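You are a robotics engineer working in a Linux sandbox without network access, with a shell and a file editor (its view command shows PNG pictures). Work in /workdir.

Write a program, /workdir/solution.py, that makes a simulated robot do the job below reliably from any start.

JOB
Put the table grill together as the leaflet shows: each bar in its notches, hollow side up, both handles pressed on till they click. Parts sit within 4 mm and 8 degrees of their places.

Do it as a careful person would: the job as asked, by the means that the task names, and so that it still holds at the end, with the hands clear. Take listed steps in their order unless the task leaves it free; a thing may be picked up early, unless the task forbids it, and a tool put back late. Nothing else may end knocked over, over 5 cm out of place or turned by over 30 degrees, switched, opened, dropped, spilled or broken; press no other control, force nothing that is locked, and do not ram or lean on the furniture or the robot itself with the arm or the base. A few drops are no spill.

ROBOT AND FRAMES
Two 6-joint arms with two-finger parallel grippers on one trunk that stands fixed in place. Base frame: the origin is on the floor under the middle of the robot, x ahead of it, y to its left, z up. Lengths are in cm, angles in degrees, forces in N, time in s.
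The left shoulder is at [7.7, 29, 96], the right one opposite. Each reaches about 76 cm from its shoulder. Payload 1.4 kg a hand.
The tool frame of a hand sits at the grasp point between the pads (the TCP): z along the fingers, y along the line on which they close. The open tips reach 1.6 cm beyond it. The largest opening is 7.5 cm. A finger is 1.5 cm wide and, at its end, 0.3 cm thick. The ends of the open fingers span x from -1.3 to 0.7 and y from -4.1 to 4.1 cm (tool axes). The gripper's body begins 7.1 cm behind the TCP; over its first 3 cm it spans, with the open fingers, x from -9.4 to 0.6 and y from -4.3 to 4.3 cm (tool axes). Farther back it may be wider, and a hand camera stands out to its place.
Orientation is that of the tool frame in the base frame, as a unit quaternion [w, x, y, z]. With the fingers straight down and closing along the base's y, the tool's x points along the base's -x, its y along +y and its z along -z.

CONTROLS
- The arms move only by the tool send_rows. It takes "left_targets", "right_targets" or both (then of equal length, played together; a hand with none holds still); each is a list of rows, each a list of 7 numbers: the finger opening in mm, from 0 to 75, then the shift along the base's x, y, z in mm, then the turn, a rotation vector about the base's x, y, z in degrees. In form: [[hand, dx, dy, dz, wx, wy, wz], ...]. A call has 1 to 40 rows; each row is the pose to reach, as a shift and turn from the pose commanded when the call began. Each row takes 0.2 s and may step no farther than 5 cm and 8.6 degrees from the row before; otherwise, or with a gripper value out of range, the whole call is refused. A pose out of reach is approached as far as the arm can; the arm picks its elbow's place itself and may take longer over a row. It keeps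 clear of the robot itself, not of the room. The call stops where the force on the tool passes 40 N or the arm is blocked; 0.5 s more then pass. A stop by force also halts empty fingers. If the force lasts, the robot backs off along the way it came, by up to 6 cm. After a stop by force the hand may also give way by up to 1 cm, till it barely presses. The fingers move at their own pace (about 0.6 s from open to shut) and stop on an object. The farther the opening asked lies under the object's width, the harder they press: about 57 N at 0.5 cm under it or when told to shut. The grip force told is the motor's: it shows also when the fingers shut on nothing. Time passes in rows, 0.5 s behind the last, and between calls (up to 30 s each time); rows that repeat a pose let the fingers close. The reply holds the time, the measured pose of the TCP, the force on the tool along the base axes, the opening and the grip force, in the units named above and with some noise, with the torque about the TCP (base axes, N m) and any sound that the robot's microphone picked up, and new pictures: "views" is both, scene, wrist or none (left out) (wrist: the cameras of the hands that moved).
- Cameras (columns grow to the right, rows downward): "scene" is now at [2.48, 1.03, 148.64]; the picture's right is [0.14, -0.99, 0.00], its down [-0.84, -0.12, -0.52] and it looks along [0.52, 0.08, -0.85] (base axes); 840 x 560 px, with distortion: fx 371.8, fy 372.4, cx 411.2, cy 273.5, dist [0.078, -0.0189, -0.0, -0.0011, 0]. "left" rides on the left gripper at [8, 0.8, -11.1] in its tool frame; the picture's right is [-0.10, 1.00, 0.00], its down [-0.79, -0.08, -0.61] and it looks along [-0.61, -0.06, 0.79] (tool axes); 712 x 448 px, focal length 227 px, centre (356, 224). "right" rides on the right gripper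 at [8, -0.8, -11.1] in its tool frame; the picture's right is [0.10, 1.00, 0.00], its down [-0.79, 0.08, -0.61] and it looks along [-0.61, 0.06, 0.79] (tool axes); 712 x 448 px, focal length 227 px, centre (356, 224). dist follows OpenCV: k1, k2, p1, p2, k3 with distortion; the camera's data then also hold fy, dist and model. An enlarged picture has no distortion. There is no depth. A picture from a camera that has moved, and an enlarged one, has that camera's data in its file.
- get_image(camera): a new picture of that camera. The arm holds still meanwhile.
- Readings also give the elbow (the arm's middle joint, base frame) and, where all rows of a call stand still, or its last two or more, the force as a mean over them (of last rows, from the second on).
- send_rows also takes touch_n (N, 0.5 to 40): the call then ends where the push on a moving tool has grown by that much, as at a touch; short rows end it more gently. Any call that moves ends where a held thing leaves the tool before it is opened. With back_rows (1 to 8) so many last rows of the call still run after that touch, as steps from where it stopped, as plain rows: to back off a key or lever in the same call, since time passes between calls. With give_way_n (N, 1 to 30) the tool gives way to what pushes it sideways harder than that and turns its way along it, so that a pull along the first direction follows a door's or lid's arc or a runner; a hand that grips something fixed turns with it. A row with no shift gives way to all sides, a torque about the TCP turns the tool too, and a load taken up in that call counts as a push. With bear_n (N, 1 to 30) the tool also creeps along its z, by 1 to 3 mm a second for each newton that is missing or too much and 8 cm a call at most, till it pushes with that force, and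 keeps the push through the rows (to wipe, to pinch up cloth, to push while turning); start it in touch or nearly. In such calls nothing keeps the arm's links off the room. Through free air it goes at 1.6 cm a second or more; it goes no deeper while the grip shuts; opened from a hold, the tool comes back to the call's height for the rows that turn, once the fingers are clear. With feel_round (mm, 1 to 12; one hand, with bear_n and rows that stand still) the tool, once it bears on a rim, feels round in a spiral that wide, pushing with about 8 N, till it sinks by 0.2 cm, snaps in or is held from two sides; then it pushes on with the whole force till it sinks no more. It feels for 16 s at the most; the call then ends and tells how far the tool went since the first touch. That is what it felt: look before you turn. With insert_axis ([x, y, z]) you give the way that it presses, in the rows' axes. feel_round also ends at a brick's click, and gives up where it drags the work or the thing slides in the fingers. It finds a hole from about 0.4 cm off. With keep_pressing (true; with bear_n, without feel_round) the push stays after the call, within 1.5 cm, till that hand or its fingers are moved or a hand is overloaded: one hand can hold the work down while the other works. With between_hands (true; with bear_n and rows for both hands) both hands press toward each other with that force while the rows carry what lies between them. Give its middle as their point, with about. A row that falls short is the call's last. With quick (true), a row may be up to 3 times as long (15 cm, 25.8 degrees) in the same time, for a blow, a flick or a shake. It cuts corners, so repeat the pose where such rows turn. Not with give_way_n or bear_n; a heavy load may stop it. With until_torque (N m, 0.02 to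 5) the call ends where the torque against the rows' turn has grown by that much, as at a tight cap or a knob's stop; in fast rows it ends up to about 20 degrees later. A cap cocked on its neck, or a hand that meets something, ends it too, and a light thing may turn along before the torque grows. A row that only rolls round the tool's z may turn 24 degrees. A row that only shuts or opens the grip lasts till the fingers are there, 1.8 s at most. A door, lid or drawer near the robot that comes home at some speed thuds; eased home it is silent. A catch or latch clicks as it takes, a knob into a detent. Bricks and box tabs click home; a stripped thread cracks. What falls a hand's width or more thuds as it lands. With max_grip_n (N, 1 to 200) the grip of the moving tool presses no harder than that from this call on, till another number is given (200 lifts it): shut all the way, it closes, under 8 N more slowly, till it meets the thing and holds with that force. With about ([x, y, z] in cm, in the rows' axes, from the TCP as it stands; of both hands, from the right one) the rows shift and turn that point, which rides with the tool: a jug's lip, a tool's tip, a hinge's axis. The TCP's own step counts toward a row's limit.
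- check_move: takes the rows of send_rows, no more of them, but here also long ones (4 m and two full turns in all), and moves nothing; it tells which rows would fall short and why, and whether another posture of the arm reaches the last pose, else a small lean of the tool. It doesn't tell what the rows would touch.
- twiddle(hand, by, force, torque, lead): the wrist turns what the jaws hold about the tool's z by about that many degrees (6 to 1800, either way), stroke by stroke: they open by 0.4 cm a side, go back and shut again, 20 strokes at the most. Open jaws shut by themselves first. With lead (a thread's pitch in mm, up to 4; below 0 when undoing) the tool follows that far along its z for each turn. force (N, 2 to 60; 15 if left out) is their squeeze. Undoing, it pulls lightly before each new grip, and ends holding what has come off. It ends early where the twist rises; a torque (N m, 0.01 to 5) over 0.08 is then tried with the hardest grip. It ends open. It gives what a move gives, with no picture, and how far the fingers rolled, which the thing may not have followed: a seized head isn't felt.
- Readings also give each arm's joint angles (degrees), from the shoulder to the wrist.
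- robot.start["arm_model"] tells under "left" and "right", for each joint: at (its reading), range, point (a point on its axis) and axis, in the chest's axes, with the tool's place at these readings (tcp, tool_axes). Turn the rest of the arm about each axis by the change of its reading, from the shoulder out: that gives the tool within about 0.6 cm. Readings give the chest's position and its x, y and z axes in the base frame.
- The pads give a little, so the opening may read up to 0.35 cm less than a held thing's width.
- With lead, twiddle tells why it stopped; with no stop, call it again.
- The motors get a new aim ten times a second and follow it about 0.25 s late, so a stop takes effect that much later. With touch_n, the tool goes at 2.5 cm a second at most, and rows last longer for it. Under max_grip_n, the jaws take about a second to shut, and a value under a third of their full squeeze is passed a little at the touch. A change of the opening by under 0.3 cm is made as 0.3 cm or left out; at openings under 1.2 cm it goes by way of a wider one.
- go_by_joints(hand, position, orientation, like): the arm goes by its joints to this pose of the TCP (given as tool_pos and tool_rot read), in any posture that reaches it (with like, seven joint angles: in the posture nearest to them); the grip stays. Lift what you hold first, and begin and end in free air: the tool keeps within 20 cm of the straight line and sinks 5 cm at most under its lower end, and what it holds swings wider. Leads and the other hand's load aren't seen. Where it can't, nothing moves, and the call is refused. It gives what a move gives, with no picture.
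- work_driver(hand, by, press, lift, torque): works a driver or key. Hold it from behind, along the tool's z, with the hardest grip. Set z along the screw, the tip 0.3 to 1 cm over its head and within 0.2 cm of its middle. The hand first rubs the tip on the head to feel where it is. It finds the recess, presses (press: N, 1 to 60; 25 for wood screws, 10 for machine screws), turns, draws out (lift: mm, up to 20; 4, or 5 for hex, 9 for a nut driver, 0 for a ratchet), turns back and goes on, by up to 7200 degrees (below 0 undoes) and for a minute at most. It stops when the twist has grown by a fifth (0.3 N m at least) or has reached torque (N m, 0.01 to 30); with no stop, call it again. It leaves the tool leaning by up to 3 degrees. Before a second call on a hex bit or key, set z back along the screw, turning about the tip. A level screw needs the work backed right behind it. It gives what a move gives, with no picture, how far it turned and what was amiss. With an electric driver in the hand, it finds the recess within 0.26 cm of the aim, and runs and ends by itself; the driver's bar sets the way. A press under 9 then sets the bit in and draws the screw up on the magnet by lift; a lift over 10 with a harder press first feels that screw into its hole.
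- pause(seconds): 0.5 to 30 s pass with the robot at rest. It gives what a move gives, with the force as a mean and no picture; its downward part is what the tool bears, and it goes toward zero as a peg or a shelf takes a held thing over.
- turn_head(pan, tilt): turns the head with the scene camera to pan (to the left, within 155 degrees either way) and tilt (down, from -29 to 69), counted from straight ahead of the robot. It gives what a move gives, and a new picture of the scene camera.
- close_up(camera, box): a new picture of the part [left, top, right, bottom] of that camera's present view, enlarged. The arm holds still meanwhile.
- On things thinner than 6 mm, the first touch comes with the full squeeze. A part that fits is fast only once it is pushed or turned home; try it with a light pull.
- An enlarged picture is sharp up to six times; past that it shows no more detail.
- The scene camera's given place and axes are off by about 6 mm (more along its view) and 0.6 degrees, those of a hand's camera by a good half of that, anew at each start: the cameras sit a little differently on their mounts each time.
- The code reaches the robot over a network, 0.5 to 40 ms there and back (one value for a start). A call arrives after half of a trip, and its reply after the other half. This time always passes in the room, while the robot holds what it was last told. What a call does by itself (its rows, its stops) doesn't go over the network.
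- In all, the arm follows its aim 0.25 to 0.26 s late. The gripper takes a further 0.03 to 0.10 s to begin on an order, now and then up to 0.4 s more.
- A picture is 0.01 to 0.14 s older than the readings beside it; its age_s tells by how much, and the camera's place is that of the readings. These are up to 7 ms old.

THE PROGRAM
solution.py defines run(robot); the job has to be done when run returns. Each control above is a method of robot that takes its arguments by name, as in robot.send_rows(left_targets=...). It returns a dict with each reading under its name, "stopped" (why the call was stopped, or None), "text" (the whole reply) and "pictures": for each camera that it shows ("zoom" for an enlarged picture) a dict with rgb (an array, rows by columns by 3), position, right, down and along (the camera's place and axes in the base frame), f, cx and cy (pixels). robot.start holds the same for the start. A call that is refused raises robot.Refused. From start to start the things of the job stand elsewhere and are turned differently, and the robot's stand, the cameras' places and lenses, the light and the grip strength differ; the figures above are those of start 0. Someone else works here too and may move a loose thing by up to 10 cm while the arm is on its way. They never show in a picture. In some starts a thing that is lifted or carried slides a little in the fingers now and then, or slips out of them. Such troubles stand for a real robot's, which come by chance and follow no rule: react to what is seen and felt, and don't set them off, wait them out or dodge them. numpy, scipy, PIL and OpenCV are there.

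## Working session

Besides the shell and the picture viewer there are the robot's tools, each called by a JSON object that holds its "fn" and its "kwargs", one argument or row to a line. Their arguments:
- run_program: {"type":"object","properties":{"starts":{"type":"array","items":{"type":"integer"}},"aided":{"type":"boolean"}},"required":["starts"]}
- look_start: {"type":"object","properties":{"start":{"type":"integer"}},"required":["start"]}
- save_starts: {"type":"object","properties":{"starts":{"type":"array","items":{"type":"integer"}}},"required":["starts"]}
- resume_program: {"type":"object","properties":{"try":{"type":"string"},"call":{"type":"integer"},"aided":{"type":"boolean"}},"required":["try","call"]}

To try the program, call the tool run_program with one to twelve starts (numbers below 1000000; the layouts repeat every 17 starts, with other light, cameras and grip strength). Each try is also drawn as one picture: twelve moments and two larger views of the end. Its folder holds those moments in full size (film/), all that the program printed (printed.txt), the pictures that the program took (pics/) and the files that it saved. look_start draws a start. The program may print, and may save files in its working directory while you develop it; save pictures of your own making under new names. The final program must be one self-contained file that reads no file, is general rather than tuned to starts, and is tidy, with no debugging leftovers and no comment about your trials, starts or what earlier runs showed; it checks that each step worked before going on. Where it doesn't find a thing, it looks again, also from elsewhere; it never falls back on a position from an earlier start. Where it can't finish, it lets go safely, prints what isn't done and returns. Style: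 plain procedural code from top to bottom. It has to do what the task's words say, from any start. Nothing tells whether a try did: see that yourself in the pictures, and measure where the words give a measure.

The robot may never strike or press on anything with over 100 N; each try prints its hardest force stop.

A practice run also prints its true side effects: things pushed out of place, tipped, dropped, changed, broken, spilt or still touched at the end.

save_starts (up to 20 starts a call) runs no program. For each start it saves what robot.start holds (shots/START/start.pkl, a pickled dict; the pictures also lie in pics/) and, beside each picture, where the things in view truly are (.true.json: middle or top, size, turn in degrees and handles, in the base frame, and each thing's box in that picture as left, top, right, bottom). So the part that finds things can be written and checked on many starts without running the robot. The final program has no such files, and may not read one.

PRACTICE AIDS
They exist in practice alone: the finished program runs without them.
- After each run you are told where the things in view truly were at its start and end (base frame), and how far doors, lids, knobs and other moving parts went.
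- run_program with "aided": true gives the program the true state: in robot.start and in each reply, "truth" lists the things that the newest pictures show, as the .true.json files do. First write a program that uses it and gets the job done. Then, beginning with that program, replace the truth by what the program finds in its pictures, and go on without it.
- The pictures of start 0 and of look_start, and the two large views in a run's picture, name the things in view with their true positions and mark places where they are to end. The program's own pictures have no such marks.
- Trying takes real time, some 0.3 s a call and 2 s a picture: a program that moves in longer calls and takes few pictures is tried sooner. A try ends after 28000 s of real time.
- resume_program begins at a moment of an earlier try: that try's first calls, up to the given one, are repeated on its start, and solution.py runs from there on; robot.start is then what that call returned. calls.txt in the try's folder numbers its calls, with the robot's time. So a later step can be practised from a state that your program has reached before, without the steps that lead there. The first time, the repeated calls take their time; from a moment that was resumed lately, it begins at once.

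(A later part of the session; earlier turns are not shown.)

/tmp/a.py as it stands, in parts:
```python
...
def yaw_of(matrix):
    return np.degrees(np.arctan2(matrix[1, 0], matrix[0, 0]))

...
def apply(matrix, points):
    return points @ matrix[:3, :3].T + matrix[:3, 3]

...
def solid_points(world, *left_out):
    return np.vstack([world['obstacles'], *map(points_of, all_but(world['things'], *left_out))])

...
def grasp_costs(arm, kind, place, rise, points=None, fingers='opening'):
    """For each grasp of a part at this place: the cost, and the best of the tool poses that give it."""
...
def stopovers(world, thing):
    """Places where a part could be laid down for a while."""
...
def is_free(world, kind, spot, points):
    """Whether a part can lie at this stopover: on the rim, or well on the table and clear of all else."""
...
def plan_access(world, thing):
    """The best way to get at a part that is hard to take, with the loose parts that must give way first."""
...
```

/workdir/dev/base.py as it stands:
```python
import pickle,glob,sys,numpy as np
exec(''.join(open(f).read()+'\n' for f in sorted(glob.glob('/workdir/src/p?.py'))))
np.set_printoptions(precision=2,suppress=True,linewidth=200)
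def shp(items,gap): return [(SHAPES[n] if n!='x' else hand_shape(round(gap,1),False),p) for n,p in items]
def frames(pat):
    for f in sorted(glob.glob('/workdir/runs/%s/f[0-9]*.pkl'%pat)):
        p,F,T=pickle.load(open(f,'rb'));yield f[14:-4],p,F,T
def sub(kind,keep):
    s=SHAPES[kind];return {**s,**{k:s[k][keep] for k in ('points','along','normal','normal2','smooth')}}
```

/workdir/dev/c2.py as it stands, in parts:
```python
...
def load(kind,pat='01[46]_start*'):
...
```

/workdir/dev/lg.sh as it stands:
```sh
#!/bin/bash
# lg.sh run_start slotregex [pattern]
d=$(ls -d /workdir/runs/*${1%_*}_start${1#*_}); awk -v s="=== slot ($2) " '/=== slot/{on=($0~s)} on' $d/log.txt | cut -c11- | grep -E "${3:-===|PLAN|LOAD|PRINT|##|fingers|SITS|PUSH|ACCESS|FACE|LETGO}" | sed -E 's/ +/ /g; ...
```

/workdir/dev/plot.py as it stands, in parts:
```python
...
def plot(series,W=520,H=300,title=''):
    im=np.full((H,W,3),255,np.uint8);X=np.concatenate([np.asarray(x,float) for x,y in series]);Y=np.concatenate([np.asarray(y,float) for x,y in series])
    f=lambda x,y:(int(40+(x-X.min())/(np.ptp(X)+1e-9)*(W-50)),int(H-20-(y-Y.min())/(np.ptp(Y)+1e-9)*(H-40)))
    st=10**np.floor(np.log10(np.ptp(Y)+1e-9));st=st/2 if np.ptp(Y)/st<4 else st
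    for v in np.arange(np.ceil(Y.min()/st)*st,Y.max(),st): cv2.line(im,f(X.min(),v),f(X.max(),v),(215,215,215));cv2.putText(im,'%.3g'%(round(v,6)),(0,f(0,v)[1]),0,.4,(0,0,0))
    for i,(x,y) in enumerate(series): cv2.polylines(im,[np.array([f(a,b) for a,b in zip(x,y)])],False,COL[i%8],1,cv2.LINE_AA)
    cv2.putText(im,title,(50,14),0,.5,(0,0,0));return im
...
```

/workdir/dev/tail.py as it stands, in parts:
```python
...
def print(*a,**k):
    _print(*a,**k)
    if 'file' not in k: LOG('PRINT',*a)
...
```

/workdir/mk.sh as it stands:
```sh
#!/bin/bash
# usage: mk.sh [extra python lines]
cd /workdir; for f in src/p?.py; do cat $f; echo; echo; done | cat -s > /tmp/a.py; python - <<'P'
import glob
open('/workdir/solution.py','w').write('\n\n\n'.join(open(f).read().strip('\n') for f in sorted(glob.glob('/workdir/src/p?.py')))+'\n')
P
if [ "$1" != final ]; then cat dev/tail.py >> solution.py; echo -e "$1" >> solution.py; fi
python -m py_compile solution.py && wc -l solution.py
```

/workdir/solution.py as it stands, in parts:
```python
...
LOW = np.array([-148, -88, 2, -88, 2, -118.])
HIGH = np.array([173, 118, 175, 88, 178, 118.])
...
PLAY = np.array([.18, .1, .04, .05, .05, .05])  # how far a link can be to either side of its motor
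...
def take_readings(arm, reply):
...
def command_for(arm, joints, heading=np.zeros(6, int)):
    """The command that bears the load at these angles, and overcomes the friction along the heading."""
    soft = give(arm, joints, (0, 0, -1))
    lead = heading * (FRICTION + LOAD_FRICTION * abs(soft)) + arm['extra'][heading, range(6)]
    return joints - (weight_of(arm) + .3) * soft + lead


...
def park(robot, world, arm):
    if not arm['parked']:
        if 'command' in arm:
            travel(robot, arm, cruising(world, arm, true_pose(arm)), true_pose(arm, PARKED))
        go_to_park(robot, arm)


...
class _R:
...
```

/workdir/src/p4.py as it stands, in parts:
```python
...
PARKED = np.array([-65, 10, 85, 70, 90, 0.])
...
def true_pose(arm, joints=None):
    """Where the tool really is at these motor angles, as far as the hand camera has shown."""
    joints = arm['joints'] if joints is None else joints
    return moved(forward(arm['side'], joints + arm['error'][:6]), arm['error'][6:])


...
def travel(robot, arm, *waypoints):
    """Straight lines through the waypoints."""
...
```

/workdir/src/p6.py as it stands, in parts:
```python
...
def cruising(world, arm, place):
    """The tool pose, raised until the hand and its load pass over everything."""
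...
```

```bash
cd /workdir/dev; cat > t2.py <<'E'
exec(open('/workdir/dev/base.py').read())
D=pickle.load(open('/workdir/runs/020_start12/D.pkl','rb'))
for r in D[-2:]: print(r['t'],r['n'],r['q'].round())
import re
print([l[:600] for l in open('/workdir/runs/020_start12/calls.txt')][-3:])
W=pickle.load(open(sorted(glob.glob('/workdir/runs/020_start12/w*.pkl'))[-1],'rb'));arm=W['arms'][0];arm['joints']=D[-1]['q']
P=[]
def drive(robot,arm,path,free=True): P.extend(path)
travel(None,arm,cruising(W,arm,true_pose(arm)),true_pose(arm,PARKED))
for q in P[::3]: print(q.round())
E
python t2.py; cat > t3.py <<'E'
exec(open('/workdir/dev/base.py').read())
W=pickle.load(open('/workdir/runs/020_start13/w073.pkl','rb'))
for t in W['things']: print(t['kind'],t['pose'][:3,3],round(yaw_of(t['pose'])))
bar=[t for t in W['things'] if t['kind']=='bar' and t['pose'][0,3]>52][0];pts=solid_points(W,bar)
for arm in W['arms']: print(grasp_costs(arm,'bar',bar['pose'],4)[0][:24],grasp_costs(arm,'bar',bar['pose'],4,pts)[0][:24])
g=[t for t in W['things'] if t['kind']=='grate'][0];way=plan_access(W,g);room=np.vstack([apply(place,shape['points']) for shape,place in way['room']])
print(sum(is_free(W,'bar',s,np.vstack([pts,room])) for s in stopovers(W,bar)),sum(is_free(W,'bar',s,pts) for s in stopovers(W,bar)))
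import matplotlib;matplotlib.use('Agg');import matplotlib.pyplot as plt
plt.figure(figsize=(12,7));plt.imshow(W['table'],extent=(-60,66,94,22),alpha=.3);p=solid_points(W);plt.plot(p[:,1],p[:,0],'k.',ms=1);plt.plot(room[:,1],room[:,0],'r.',ms=1);plt.gca().invert_xaxis();plt.gca().invert_yaxis();plt.savefig('/workdir/pics/o1.png',dpi=90)
E
python t3.py
```

```text
drv 419 [ -7.  62.  72.  30.  31. 110.]
drv 424 [ -7.  56.  72.  35.  32. 111.]
['432 752.8 s send_rows\n', '433 754.2 s send_rows\n', '434 755.5 s send_rows\n']
[ -7.  56.  71.  37.  32. 111.]
[ -7.  51.  68.  45.  32. 111.]
[ -9.  51.  66.  54.  34. 103.]
[-14.  48.  63.  74.  42.  85.]
[-22.  42.  64.  88.  57.  68.]
[-32.  32.  69.  91.  75.  51.]
[-44.  22.  76.  86.  87.  33.]
[-55.  14.  82.  78.  92.  15.]
[-63.  11.  85.  71.  91.   2.]
grill [63.15 -0.19 74.  ] 0
pan [63.03 -0.15 78.08] -1
cup [ 55.02 -39.16  73.99] 1
handle [38.4  12.09 75.46] 139
bar [ 45.05 -20.49  73.99] 3
gutter [38.93 -4.26 73.97] 84
bar [ 46.86 -24.9   73.99] 2
handle [45.68 -1.54 75.46] 103
grate [ 78.04 -31.91  74.04] -2
bar [45.01 27.82 73.98] 173
bar [ 54.46 -31.2   73.98] 1
bar [46.49 19.87 73.98] 4
bar [51.15 41.32 73.98] -2
[inf inf inf inf inf inf inf inf inf inf inf inf inf inf inf inf inf inf inf inf inf inf inf inf] [inf inf inf inf inf inf inf inf inf inf inf inf inf inf inf inf inf inf inf inf inf inf inf inf]
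[0.17 0.1  0.08 0.09 0.21 0.48 0.26 0.22 0.2  0.21 0.34 0.6  0.43 0.4  0.4  0.41 0.53 0.8  2.55 2.52 2.65 2.55 2.52 2.65] [0.21 0.14 0.12 0.13 0.25 0.53 0.3  0.26 0.24 0.25 0.38 0.65 0.47 0.44 0.44 0.45 0.57 0.85 2.59 2.56 2.71 2.59 2.56 2.69]
27 57Traceback (most recent call last):
  File "/workdir/dev/t3.py", line 8, in <module>
    import matplotlib;matplotlib.use('Agg');import matplotlib.pyplot as plt
    ^^^^^^^^^^^^^^^^^
ModuleNotFoundError: No module named 'matplotlib'
```

```bash
cd /workdir; tail -13 runs/020_start12/calls.txt; cat > dev/x_park.py <<'E'
def run(robot):
    W=_pk.loads(__import__('base64').b64decode(WB));arm=W['arms'][0];D=DQ
    arm.update(joints=np.array(D),command=np.array(DC),opening=4.4);take_readings(arm,robot.start)
    R=_R(robot);_S['verbose']=1
    for i in range(3):
        try: park(R,W,arm);break
        except Trouble as t: print(t,_S['last']['text'][:500],_S['last']['left_joint angles'])
E
python - <<'E'
exec(open('/workdir/dev/base.py').read())
import base64
D=pickle.load(open('/workdir/runs/020_start12/D.pkl','rb'));r=D[-1]
W=pickle.load(open(sorted(glob.glob('/workdir/runs/020_start12/w*.pkl'))[-1],'rb'));W.pop('table');W.pop('head');arm=W['arms'][0]
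q0=r['q0'];path=np.clip([q0,*r['path']],LOW,HIGH);heading=np.zeros(6,int)
for i,j in enumerate(path):
    ch=path[min(i+2,len(path)-1)]-j;heading=np.where(abs(ch)>.01,np.sign(ch),heading).astype(int)
c=command_for(arm,path[-1])+2.5*PLAY*heading
open('/tmp/x.py','w').write('WB=%r\nDQ=%r\nDC=%r\n'%(base64.b64encode(pickle.dumps(W)),r['q'].tolist(),c.tolist())+open('/workdir/dev/x_park.py').read())
E
./mk.sh; cat /tmp/x.py >> solution.py
```

```text
422 737.2 s send_rows
423 738.3 s send_rows
424 740.9 s send_rows
425 744.7 s send_rows
426 745.6 s send_rows
427 747.1 s send_rows
428 748.5 s send_rows
429 749.9 s send_rows
430 750.8 s send_rows
431 751.9 s send_rows
432 752.8 s send_rows
433 754.2 s send_rows
434 755.5 s send_rows
1576 solution.py
```

{"fn": "resume_program", "kwargs": {
  "try": "020_start12",
  "call": 424
}}

```text
start 12: the program ran to its end; ended at 741 s after 0 calls; force stops 0; side effects: none; picture: runs/021_start12/film.png
truly, at the start (base frame, cm): table grill middle [56.4, 4.8, 79.2], turned -94.0 degrees; ash pan middle [61.6, 33.7, 75.1], turned -94.0 degrees; coal grate middle [68.7, -30.1, 75.1], turned -80.0 degrees; grease cup middle [41.1, -10.3, 75.8], turned -82.0 degrees; grease gutter middle [31.6, 10.1, 74.8], turned 80.0 degrees; grill bar middle [41.5, 24.5, 75.0], turned -90.0 degrees; grill bar middle [42.5, 30.0, 75.0], turned -95.0 degrees; grill bar middle [40.4, 35.9, 75.0], turned -93.0 degrees; grill bar middle [48.5, -35.7, 75.0], turned 91.0 degrees; grill bar middle [43.4, -16.3, 75.0], turned -98.0 degrees; grill bar middle [43.2, -27.3, 75.0], turned -66.0 degrees; wooden handle middle [46.1, 45.2, 75.5], turned 53.0 degrees; wooden handle middle [41.0, 1.6, 75.5], turned -69.0 degrees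; long mixer tube middle [40.0, -42.0, 77.7], turned -90.0 degrees; short mixer tube middle [38.0, -50.0, 76.5], turned -90.0 degrees; long mixer tube middle [47.0, -47.0, 77.7], turned -90.0 degrees
truly, at the end (base frame, cm): table grill middle [56.4, 4.8, 79.2], turned -94.0 degrees; ash pan middle [58.8, 4.6, 79.0], turned -94.0 degrees; coal grate middle [58.9, 4.9, 81.5], turned -94.0 degrees; grease cup middle [48.5, 5.4, 78.8], turned -8.0 degrees; grease gutter middle [49.6, 5.3, 82.0], turned 87.0 degrees; grill bar middle [58.7, 6.5, 84.1], turned -94.0 degrees; grill bar middle [59.0, 10.1, 84.1], turned -94.0 degrees; grill bar middle [59.2, 13.7, 84.1], turned -94.0 degrees; grill bar middle [58.2, -4.3, 84.1], turned 86.0 degrees; grill bar middle [58.6, 2.9, 84.1], turned -94.0 degrees; grill bar middle [58.3, -0.7, 84.1], turned -94.0 degrees; wooden handle middle [59.7, 19.0, 83.7], turned 74.0 degrees; wooden handle middle [57.9, -9.6, 83.7], turned -124.0 degrees; leaflet middle [79.7, 19.7, 87.3], turned -92.0 degrees; short mixer tube middle [38.0, -50.0, 76.5], turned -90.0 degrees; brass jet middle [38.0, -58.0, 75.1], turned -90.0 degrees
```

```bash
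cd /workdir; sed -i 's/opening=4.4)/opening=4.4,parked=False)/' solution.py; tail -7 solution.py | cut -c1-150
```

```text
def run(robot):
    W=_pk.loads(__import__('base64').b64decode(WB));arm=W['arms'][0];D=DQ
    arm.update(joints=np.array(D),command=np.array(DC),opening=4.4,parked=False);take_readings(arm,robot.start)
    R=_R(robot);_S['verbose']=1
    for i in range(3):
        try: park(R,W,arm);break
        except Trouble as t: print(t,_S['last']['text'][:500],_S['last']['left_joint angles'])
```

{"fn": "resume_program", "kwargs": {
  "try": "020_start12",
  "call": 424
}}

```text
start 12: the program ran to its end; ended at 748 s after 4 calls; force stops 0; side effects: none; picture: runs/022_start12/film.png
truly, at the start (base frame, cm): table grill middle [56.4, 4.8, 79.2], turned -94.0 degrees; ash pan middle [61.6, 33.7, 75.1], turned -94.0 degrees; coal grate middle [68.7, -30.1, 75.1], turned -80.0 degrees; grease cup middle [41.1, -10.3, 75.8], turned -82.0 degrees; grease gutter middle [31.6, 10.1, 74.8], turned 80.0 degrees; grill bar middle [41.5, 24.5, 75.0], turned -90.0 degrees; grill bar middle [42.5, 30.0, 75.0], turned -95.0 degrees; grill bar middle [40.4, 35.9, 75.0], turned -93.0 degrees; grill bar middle [48.5, -35.7, 75.0], turned 91.0 degrees; grill bar middle [43.4, -16.3, 75.0], turned -98.0 degrees; grill bar middle [43.2, -27.3, 75.0], turned -66.0 degrees; wooden handle middle [46.1, 45.2, 75.5], turned 53.0 degrees; wooden handle middle [41.0, 1.6, 75.5], turned -69.0 degrees; long mixer tube middle [40.0, -42.0, 77.7], turned -90.0 degrees; short mixer tube middle [38.0, -50.0, 76.5], turned -90.0 degrees; long mixer tube middle [47.0, -47.0, 77.7], turned -90.0 degrees
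truly, at the end (base frame, cm): table grill middle [56.4, 4.8, 79.2], turned -94.0 degrees; ash pan middle [58.8, 4.6, 79.0], turned -94.0 degrees; coal grate middle [58.9, 4.9, 81.5], turned -94.0 degrees; grease cup middle [48.5, 5.4, 78.8], turned -8.0 degrees; grease gutter middle [49.6, 5.3, 82.0], turned 87.0 degrees; grill bar middle [58.7, 6.5, 84.1], turned -94.0 degrees; grill bar middle [59.0, 10.1, 84.1], turned -94.0 degrees; grill bar middle [59.2, 13.7, 84.1], turned -94.0 degrees; grill bar middle [58.2, -4.3, 84.1], turned 86.0 degrees; grill bar middle [58.6, 2.9, 84.1], turned -94.0 degrees; grill bar middle [58.3, -0.7, 84.1], turned -94.0 degrees; wooden handle middle [59.7, 19.0, 83.7], turned 74.0 degrees; wooden handle middle [57.9, -9.6, 83.7], turned -124.0 degrees; short mixer tube middle [38.0, -50.0, 76.5], turned -90.0 degrees; brass jet middle [38.0, -58.0, 75.1], turned -90.0 degrees; brass jet middle [38.0, -64.0, 75.1], turned -90.0 degrees
the left arm fell short t: 745.4
left_tool_pos: [43.63, 36.15, 96.84]
left_tool_rot: [0.177, 0.696, -0.671, 0.185]
left_ft_force: [5.6, 2.3, 1.7]
left_ft_torque: [-0.02, -0.05, 0.02]
left_opening: 4.39
left_grasp_force: 0.0
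left_joint angles: [-26.1, 36.8, 0.0, 68.8, 87.3, 63.0, 62.9]
left_elbow: [22.01, 37.79, 117.12]
left hand out of reach, approached as far as the arm can: row 2 (row 2: joint 4 at its end (1 is at the shoulder); short by 3.0 cm and 4.0 degrees)
right_tool_pos: [20.18, -60.27, 101.52]
right_tool_rot: [-26.1, 36.8, 0.0, 68.8, 87.3, 63.0, 62.9]
the left arm fell short t: 746.8
left_tool_pos: [42.42, 36.12, 97.03]
left_tool_rot: [0.178, 0.695, -0.674, 0.175]
left_ft_force: [6.0, 1.9, 0.8]
left_ft_torque: [-0.05, -0.07, 0.05]
left_opening: 4.39
left_grasp_force: 0.3
left_joint angles: [-26.4, 34.6, 0.0, 71.6, 87.4, 64.3, 62.3]
left_elbow: [21.21, 37.59, 117.71]
left hand out of reach, approached as far as the arm can: row 4 (row 4: joint 4 at its end (1 is at the shoulder); short by 0.4 cm and 1.0 degrees)
right_tool_pos: [20.18, -60.27, 101.52]
right_tool_rot: [-26.4, 34.6, 0.0, 71.6, 87.4, 64.3, 62.3]
the left arm fell short t: 747.7
left_tool_pos: [41.92, 36.2, 97.23]
left_tool_rot: [0.177, 0.696, -0.674, 0.175]
left_ft_force: [6.0, 3.4, 2.3]
left_ft_torque: [-0.01, -0.02, 0.06]
left_opening: 4.39
left_grasp_force: 0.2
left_joint angles: [-26.9, 33.5, 0.0, 72.9, 87.4, 64.4, 61.8]
left_elbow: [20.8, 37.5, 117.99]
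left hand out of reach, approached as far as the arm can: row 2 (row 2: joint 4 at its end (1 is at the shoulder); short by 0.6 cm and 1.0 degrees)
right_tool_pos: [20.18, -60.27, 101.52]
right_tool_rot: [0 [-26.9, 33.5, 0.0, 72.9, 87.4, 64.4, 61.8]
```

```bash
cd /workdir; python - <<'E'
import pickle
s=pickle.load(open('/workdir/shots/0/start.pkl','rb'))
m=s['arm_model']['left']
print([j['range'] for j in (m['joints'] if 'joints' in m else m)])
E
dev/lg.sh 020_3 '0' '===|PLAN|LOAD|LOWER|PUSH|SITS|locate|fingers' | cut -c1-150 | head -50
```

```text
=== slot 0 pan call 5
PLAN pan 3.6 left (67.0 25.1 76.2 y-2 t42 l0) (56.3 -1.2 86.6 y0 t42 l0) stopover
 locate [0.11 -0.08 -0.05 0.19 -0.36 0.98] err [-0.01 0.04 -0.01 -0.18 0.57 0.87 -0.04 -0.13 -0.03]
 locate [0.21 0.02 -0.16 -0.25 0.79 -0.43] err [0.29 -0.04 -0.52 1.17 0.24 0.98 0.41 0.29 -0.29]
 locate [0.02 -0.02 0.07 -0.2 -0.19 -0.02] err [0.29 -0.06 -0.56 1.02 0.09 1.08 0.36 0.32 -0.29]
 fingers 0 4.96 55.3
 locate [-0.09 0.07 0.04 -0.04 0.09 -0. ] err [0.26 -0.11 -0.54 1.14 0.04 1.09 0.31 0.37 -0.27]
 LOAD 19 est [4.29 30.35 3.75] est-true [-0.06 0.25 0.15] yaw -1/-1 tilt 0/1 slid 0.0 0
 PUSH 1 [56.53 -1.12 84.93] [-0.01 -0. -0.03] 
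 fingers 7 6.96 0.0
=== slot 0 pan call 32
PLAN pan 0.9 right (56.2 -1.4 86.6 y0 t44 l0) (62.2 -5.2 80.0 y0 t44 l0) 
 locate [0.03 -0.39 -0.37 -2.5 1.56 0.25] err [0.05 0.64 0.22 1.49 1.64 -0.59 0.54 0.34 0.19]
 locate [0.12 -0.15 -0.27 -0.37 -0.08 0.26] err [-0.01 0.93 0.22 1.15 1.71 -1.09 0.54 0.24 0.12]
 locate [0.03 -0.05 0.04 0.02 -0.02 0.02] err [-0.04 0.91 0.2 1.14 1.69 -1.13 0.55 0.21 0.13]
 fingers 0 4.94 54.8
 locate [0.03 0.04 0.09 0.02 0.39 0.1 ] err [-0.08 0.82 0.2 1.55 1.41 -1.1 0.71 0.29 0.23]
 LOAD 44 est [-6.19 3.66 13.85] est-true [-0.04 0.06 0.15] yaw -0/0 tilt 0/0 slid 0.1 0
 locate [0.16 -0.1 -0.12 -0.05 0.67 -0.17] err [0.03 0.63 0.58 2.12 1.38 -0.69 1.22 0.2 0.28]
 LOAD 46 est [-0.19 -0.25 13.13] est-true [0.06 0.05 0.03] yaw -0/0 tilt 1/0 slid 0.0 0
 locate [-0.01 0.03 0.01 -0.03 -0.65 0.17] err [0.06 0.78 0.72 1.15 1.53 -1.03 0.99 0.16 0.32]
 LOAD 49 est [0.16 0.15 8.29] est-true [0.01 0.05 0.09] yaw 0/0 tilt 1/1 slid 0.0 0
 PUSH 1.5 [62.79 -5.1 78.46] [-0.01 -0.02 -0.01] 
 LOWER False pan [0. 0.] [0.16 0.08 0.56 0.43 -0.15 0.22]
 locate [-0.01 0.08 0.18 0.05 -0.14 0.03] err [0.09 0.66 0.67 1.17 1.55 -1.04 0.96 0.19 0.36]
 LOAD 60 est [-0.03 0.18 7.97] est-true [0.02 0.08 0.67] yaw -0/0 tilt 1/1 slid 0.0 0
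 PUSH 1.5 [62.81 -5.01 78.63] [-0. 0.02 -0. ] 
 LOWER False pan [-0.22 0. ] [0.19 0.21 0.73 0.02 -0.73 -0.11]
 locate [0.03 0.02 0.01 0.02 -0.01 0.03] err [0.09 0.66 0.66 1.16 1.52 -1.05 0.98 0.19 0.36]
 LOAD 70 est [0.49 0.13 8.25] est-true [0.04 0.03 0.65] yaw -0/0 tilt 2/1 slid 0.0 0
 PUSH 1.5 [62.88 -5.2 78.58] [0.01 0.01 0.02] 
 LOWER False pan [0.22 0. ] [0.28 0.01 0.7 0.12 -0.52 -0.11]
 locate [-0.01 -0.01 0. -0.01 0.01 0.03] err [0.09 0.66 0.67 1.17 1.5 -1.07 0.97 0.18 0.36]
 LOAD 82 est [0.15 0.28 7.76] est-true [0.1 0.08 0.66] yaw 0/0 tilt 1/1 slid 0.0 0
 PUSH 1.5 [62.96 -4.96 78.57] [0.03 0.02 0.05] 
 LOWER False pan [0. 0.22] [0.37 0.25 0.72 -0.03 -0.77 -0.14]
 locate [0.01 -0.01 -0.04 -0.08 0. -0.08] err [0.09 0.69 0.68 1.17 1.6 -1.05 0.99 0.2 0.35]
 LOAD 94 est [0.22 -0.15 7.71] est-true [0.07 0.05 0.61] yaw -0/0 tilt 1/0 slid 0.0 0
 PUSH 1.5 [62.93 -5.08 78.5 ] [0.05 0.01 0.06] 
 LOWER False pan [0. -0.22] [0.36 0.12 0.66 -0.04 -0.37 0.03]
 PUSH 1 [56.53 -1.33 85.37] [-0. -0. 0.01] 
 fingers 7 7.03 0.0
=== slot 0 pan call 115
PLAN pan 0.7 right (56.0 -1.2 86.7 y-1 t42 l0) (62.3 -5.2 80.0 y0 t42 l0) 
 locate [-0.18 0.05 -0.14 -0.02 0.14 -0.14] err [0.13 0.66 0.73 1.34 1.65 -0.85 0.89 0.27 0.24]
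 locate [0.12 -0.03 0.08 0.16 -0.2 -0.06] err [0.09 0.64 0.67 1.18 1.64 -0.84 0.92 0.23 0.24]
 fingers 0 4.96 54.8
 locate [0. -0.03 0.05 -0.05 0.21 -0.08] err [0.06 0.59 0.69 1.45 1.61 -0.74 1. 0.26 0.3 ]
 LOAD 125 est [-6.32 4. 14.32] est-true [-0.07 -0. 0.12] yaw -1/0 tilt 0/1 slid 0.0 1
 locate [0.05 -0.21 -0.14 -0.04 0.54 -0.05] err [0.03 0.62 0.85 1.81 1.45 -0.6 1.23 0.13 0.36]Traceback (most recent call last):
  File "<stdin>", line 4, in <module>
TypeError: string indices must be integers, not 'str'
```

```bash
cd /workdir; python - <<'E'
import pickle
s=pickle.load(open('/workdir/shots/0/start.pkl','rb'))
print(str(s['arm_model']['left'])[:1300])
E
ls dev shots
```

```text
{'at': [29.64, 13.13, 0.0, 84.78, 81.9, 89.76, 29.01], 'range': [[-148.0, 173.0], [-88.0, 118.0], [0.0, 0.0], [2.0, 175.0], [-88.0, 88.0], [2.0, 178.0], [-118.0, 118.0]], 'point': [[6.0, 30.0, -4.09], [7.74, 29.01, 0.0], [7.74, 29.01, 0.0], [12.95, 26.04, 25.71], [34.76, 13.64, 28.28], [38.21, 11.67, 20.9], [34.78, 13.61, 17.35]], 'axis': [[0.0, 0.0, -1.0], [0.4945, 0.8692, 0.0], [0.0, 0.0, 0.0], [0.4945, 0.8692, 0.0], [0.4945, 0.8692, 0.0], [0.8692, -0.4945, 0.0035], [-0.001, 0.0053, 1.0]], 'slides': [False, False, False, False, False, False, False], 'tcp': [30.4, 13.58, 4.25], 'tool_axes': [[-0.9999, 0.011, -0.001], [0.011, 0.9999, -0.0053], [0.001, -0.0053, -1.0]]}
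dev:
a10.py
a4.py
a5.py
a6.py
a7.py
a8.py
a9.py
b1.py
b2.pkl
b2.py
b3.py
b4.py
b5.py
b6.py
b7.py
ba0.py
base.py
base0.py
c1.py
c10.py
c2.py
c3.py
c4.py
c5.py
c6.py
c7.py
c8.py
c9.py
e1.py
e2.py
e3.py
e4.py
ed.py
f2.py
f3.py
f4.py
fit1.py
g1.py
g2.py
g3.py
kin.py
lg.sh
m1.py
m2.py
ov.py
plot.py
pm.py
st.pkl
st0.pkl
t1.py
t2.py
t3.py
t4.py
t5.py
t6.py
t7.py
tail.py
truth.py
v.py
worlds.pkl
x_chk.py
x_drop.py
x_park.py
x_play.py
x_press.py
x_tip.py

shots:
0
1
10
11
12
13
14
15
16
2
3
4
5
6
7
8
9
```

```bash
cd /workdir; for s in 12 14; do echo "-- $s"; dev/lg.sh 020_$s '1' '===|PLAN|LOAD|LETGO|SITS|##|fingers|ACCESS|FALLEN|WAYOUT' | cut -c1-130; done; dev/lg.sh 020_12 '10|11' '===|PLAN|LETGO|##|FALLEN' | cut -c1-130; grep -h -E "LETGO" -B1 runs/0*/log.txt | grep -E "##.*left the tool" | wc -l
```

```text
-- 12
=== slot 1 grate call 45
PLAN grate 6.3 right (68.8 -31.7 76.4 y10 t48 l-1) (59.0 3.2 82.5 y-4 t48 l0) 
 fingers 0 4.76 58.6
 LOAD 60 est [12.15 -34.4 3.56] est-true [-0.31 -0.46 0.26] yaw 13/14 tilt 1/0 slid 0.2 1
 ## 61 stopped in row 7 (right hand): the held thing left the tool; the commanded pose is now the measured one
 LETGO grate [71.98 -32.1 93.43]
PRINT the grate slipped out of the fingers
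=== slot 1 grate call 67
PLAN grate 5.6 right (69.2 -31.6 76.5 y11 t45 l-1) (59.2 3.3 82.5 y-4 t45 l0) 
 fingers 0 4.76 58.6
 LOAD 80 est [12.09 -34.42 3.44] est-true [-0.26 -0.47 0.34] yaw 15/15 tilt 1/0 slid 0.1 0
 LOAD 83 est [-0.4 0.39 13.01] est-true [-0.03 -0.05 0.11] yaw 1/1 tilt 0/1 slid 0.0 0
 LOAD 91 est [0.12 -0.06 11.26] est-true [-0.04 -0.04 0.16] yaw 0/1 tilt 1/1 slid 0.0 0
 LETGO grate [59.47 3.31 80.34]
 fingers 7 6.94 0.0
 SITS True 101 grate est [-0.18 0.17 7.68] est-true [-0.22 -0.11 0.18] yaw -1/0 tilt 1/0 0.68 0.68
-- 14
=== slot 1 grate call 43
PLAN grate inf
ACCESS 3.7 ['(70.2 -16.9 75.8 y12 t47 l0)', '(58.9 -19.2 75.9 y12 t26 l0)'] [('bar', array([56.03, -15.35]))]
PLAN bar 0.3 right (54.0 -15.4 76.4 y0 t30 l0) (39.7 -23.0 76.5 y80 t30 l0) stopover
 fingers 0 1.96 59.7
 LOAD 57 est [-6.85 -28.56 3.37] est-true [-0.1 0.04 -0.03] yaw 0/1 tilt 1/1 slid 0.1 1
 LETGO bar [39.48 -21.05 73.87]
 fingers 2.6 2.64 0.1
=== slot 1 grate call 71
PLAN grate inf
ACCESS 3.4 ['(70.2 -16.9 75.8 y12 t45 l0)', '(58.9 -19.2 75.9 y12 t26 l0)'] []
=== slot 1 grate call 87
PLAN grate 3.7 right (67.3 -15.9 76.5 y-19 t45 l-1) (56.0 4.9 86.7 y20 t45 l0) stopover
 fingers 0 0.98 59.9
 LOAD 98 est [5.29 -29.61 3.32] est-true [-0.26 -0.11 0.02] yaw -19/-19 tilt 0/0 slid 0.1 0
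 ## 99 stopped in row 9 (right hand): the held thing left the tool; the commanded pose is now the measured one heard: thud
 LETGO grate [70.41 -15.32 91.98]
PRINT the grate slipped out of the fingers
=== slot 1 grate call 105
PLAN grate 4.3 right (68.8 -14.5 76.5 y-18 t46 l0) (56.1 5.0 86.7 y20 t45 l0) stopover
 fingers 0 0.98 60.7
 LOAD 117 est [6.59 -28.25 3.46] est-true [-0.26 -0.15 0.06] yaw -18/-18 tilt 1/0 slid 0.1 0
 LETGO grate [56.86 5.41 84.72]
 fingers 3 2.98 0.1
=== slot 1 grate call 130
PLAN grate 0.6 left (56.8 6.0 86.7 y-70 t42 l0) (62.5 13.3 82.5 y0 t42 l0) 
 fingers 0 4.76 60.0
 LOAD 140 est [-6.12 -7.58 14.34] est-true [-0.07 0.12 0.14] yaw 20/21 tilt 0/0 slid 0.1 1
 LOAD 143 est [0.13 0.03 13.71] est-true [-0.02 0.03 0.11] yaw 0/1 tilt 1/0 slid 0.0 0
 LOAD 145 est [0.21 -0.01 12.6 ] est-true [-0.04 -0.01 0.1 ] yaw 0/1 tilt 1/1 slid 0.0 0
 LETGO grate [62.78 13.31 80.28]
 fingers 7 6.96 0.0
 SITS True 152 grate est [-0.06 0.02 7.69] est-true [-0.11 0.02 0.19] yaw 0/1 tilt 0/0 0.74 0.74
=== slot 10 handle call 352
PLAN handle 0.7 right (41.7 -0.1 76.0 y111 t-10 l0) (58.2 -11.6 83.4 y56 t78 l0) 
 ## 374 None heard: snap
 LETGO handle [58.58 -11.35 83.6 ]
=== slot 11 handle call 384
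PLAN handle 2.0 left (46.9 43.9 75.9 y53 t29 l0) (60.3 18.1 83.4 y106 t-58 l0) 
 ## 396 stopped in row 8 (left hand): the held thing left the tool; the commanded pose is now the measured one heard: thud
 LETGO handle [46.6 43.98 89.85]
=== slot 11 handle call 401
PLAN handle 2.0 left (48.4 44.4 76.0 y53 t29 l0) (60.4 18.1 83.4 y106 t-58 l0) 
 ## 421 None heard: snap
 LETGO handle [60.56 17.59 83.62]
9
```

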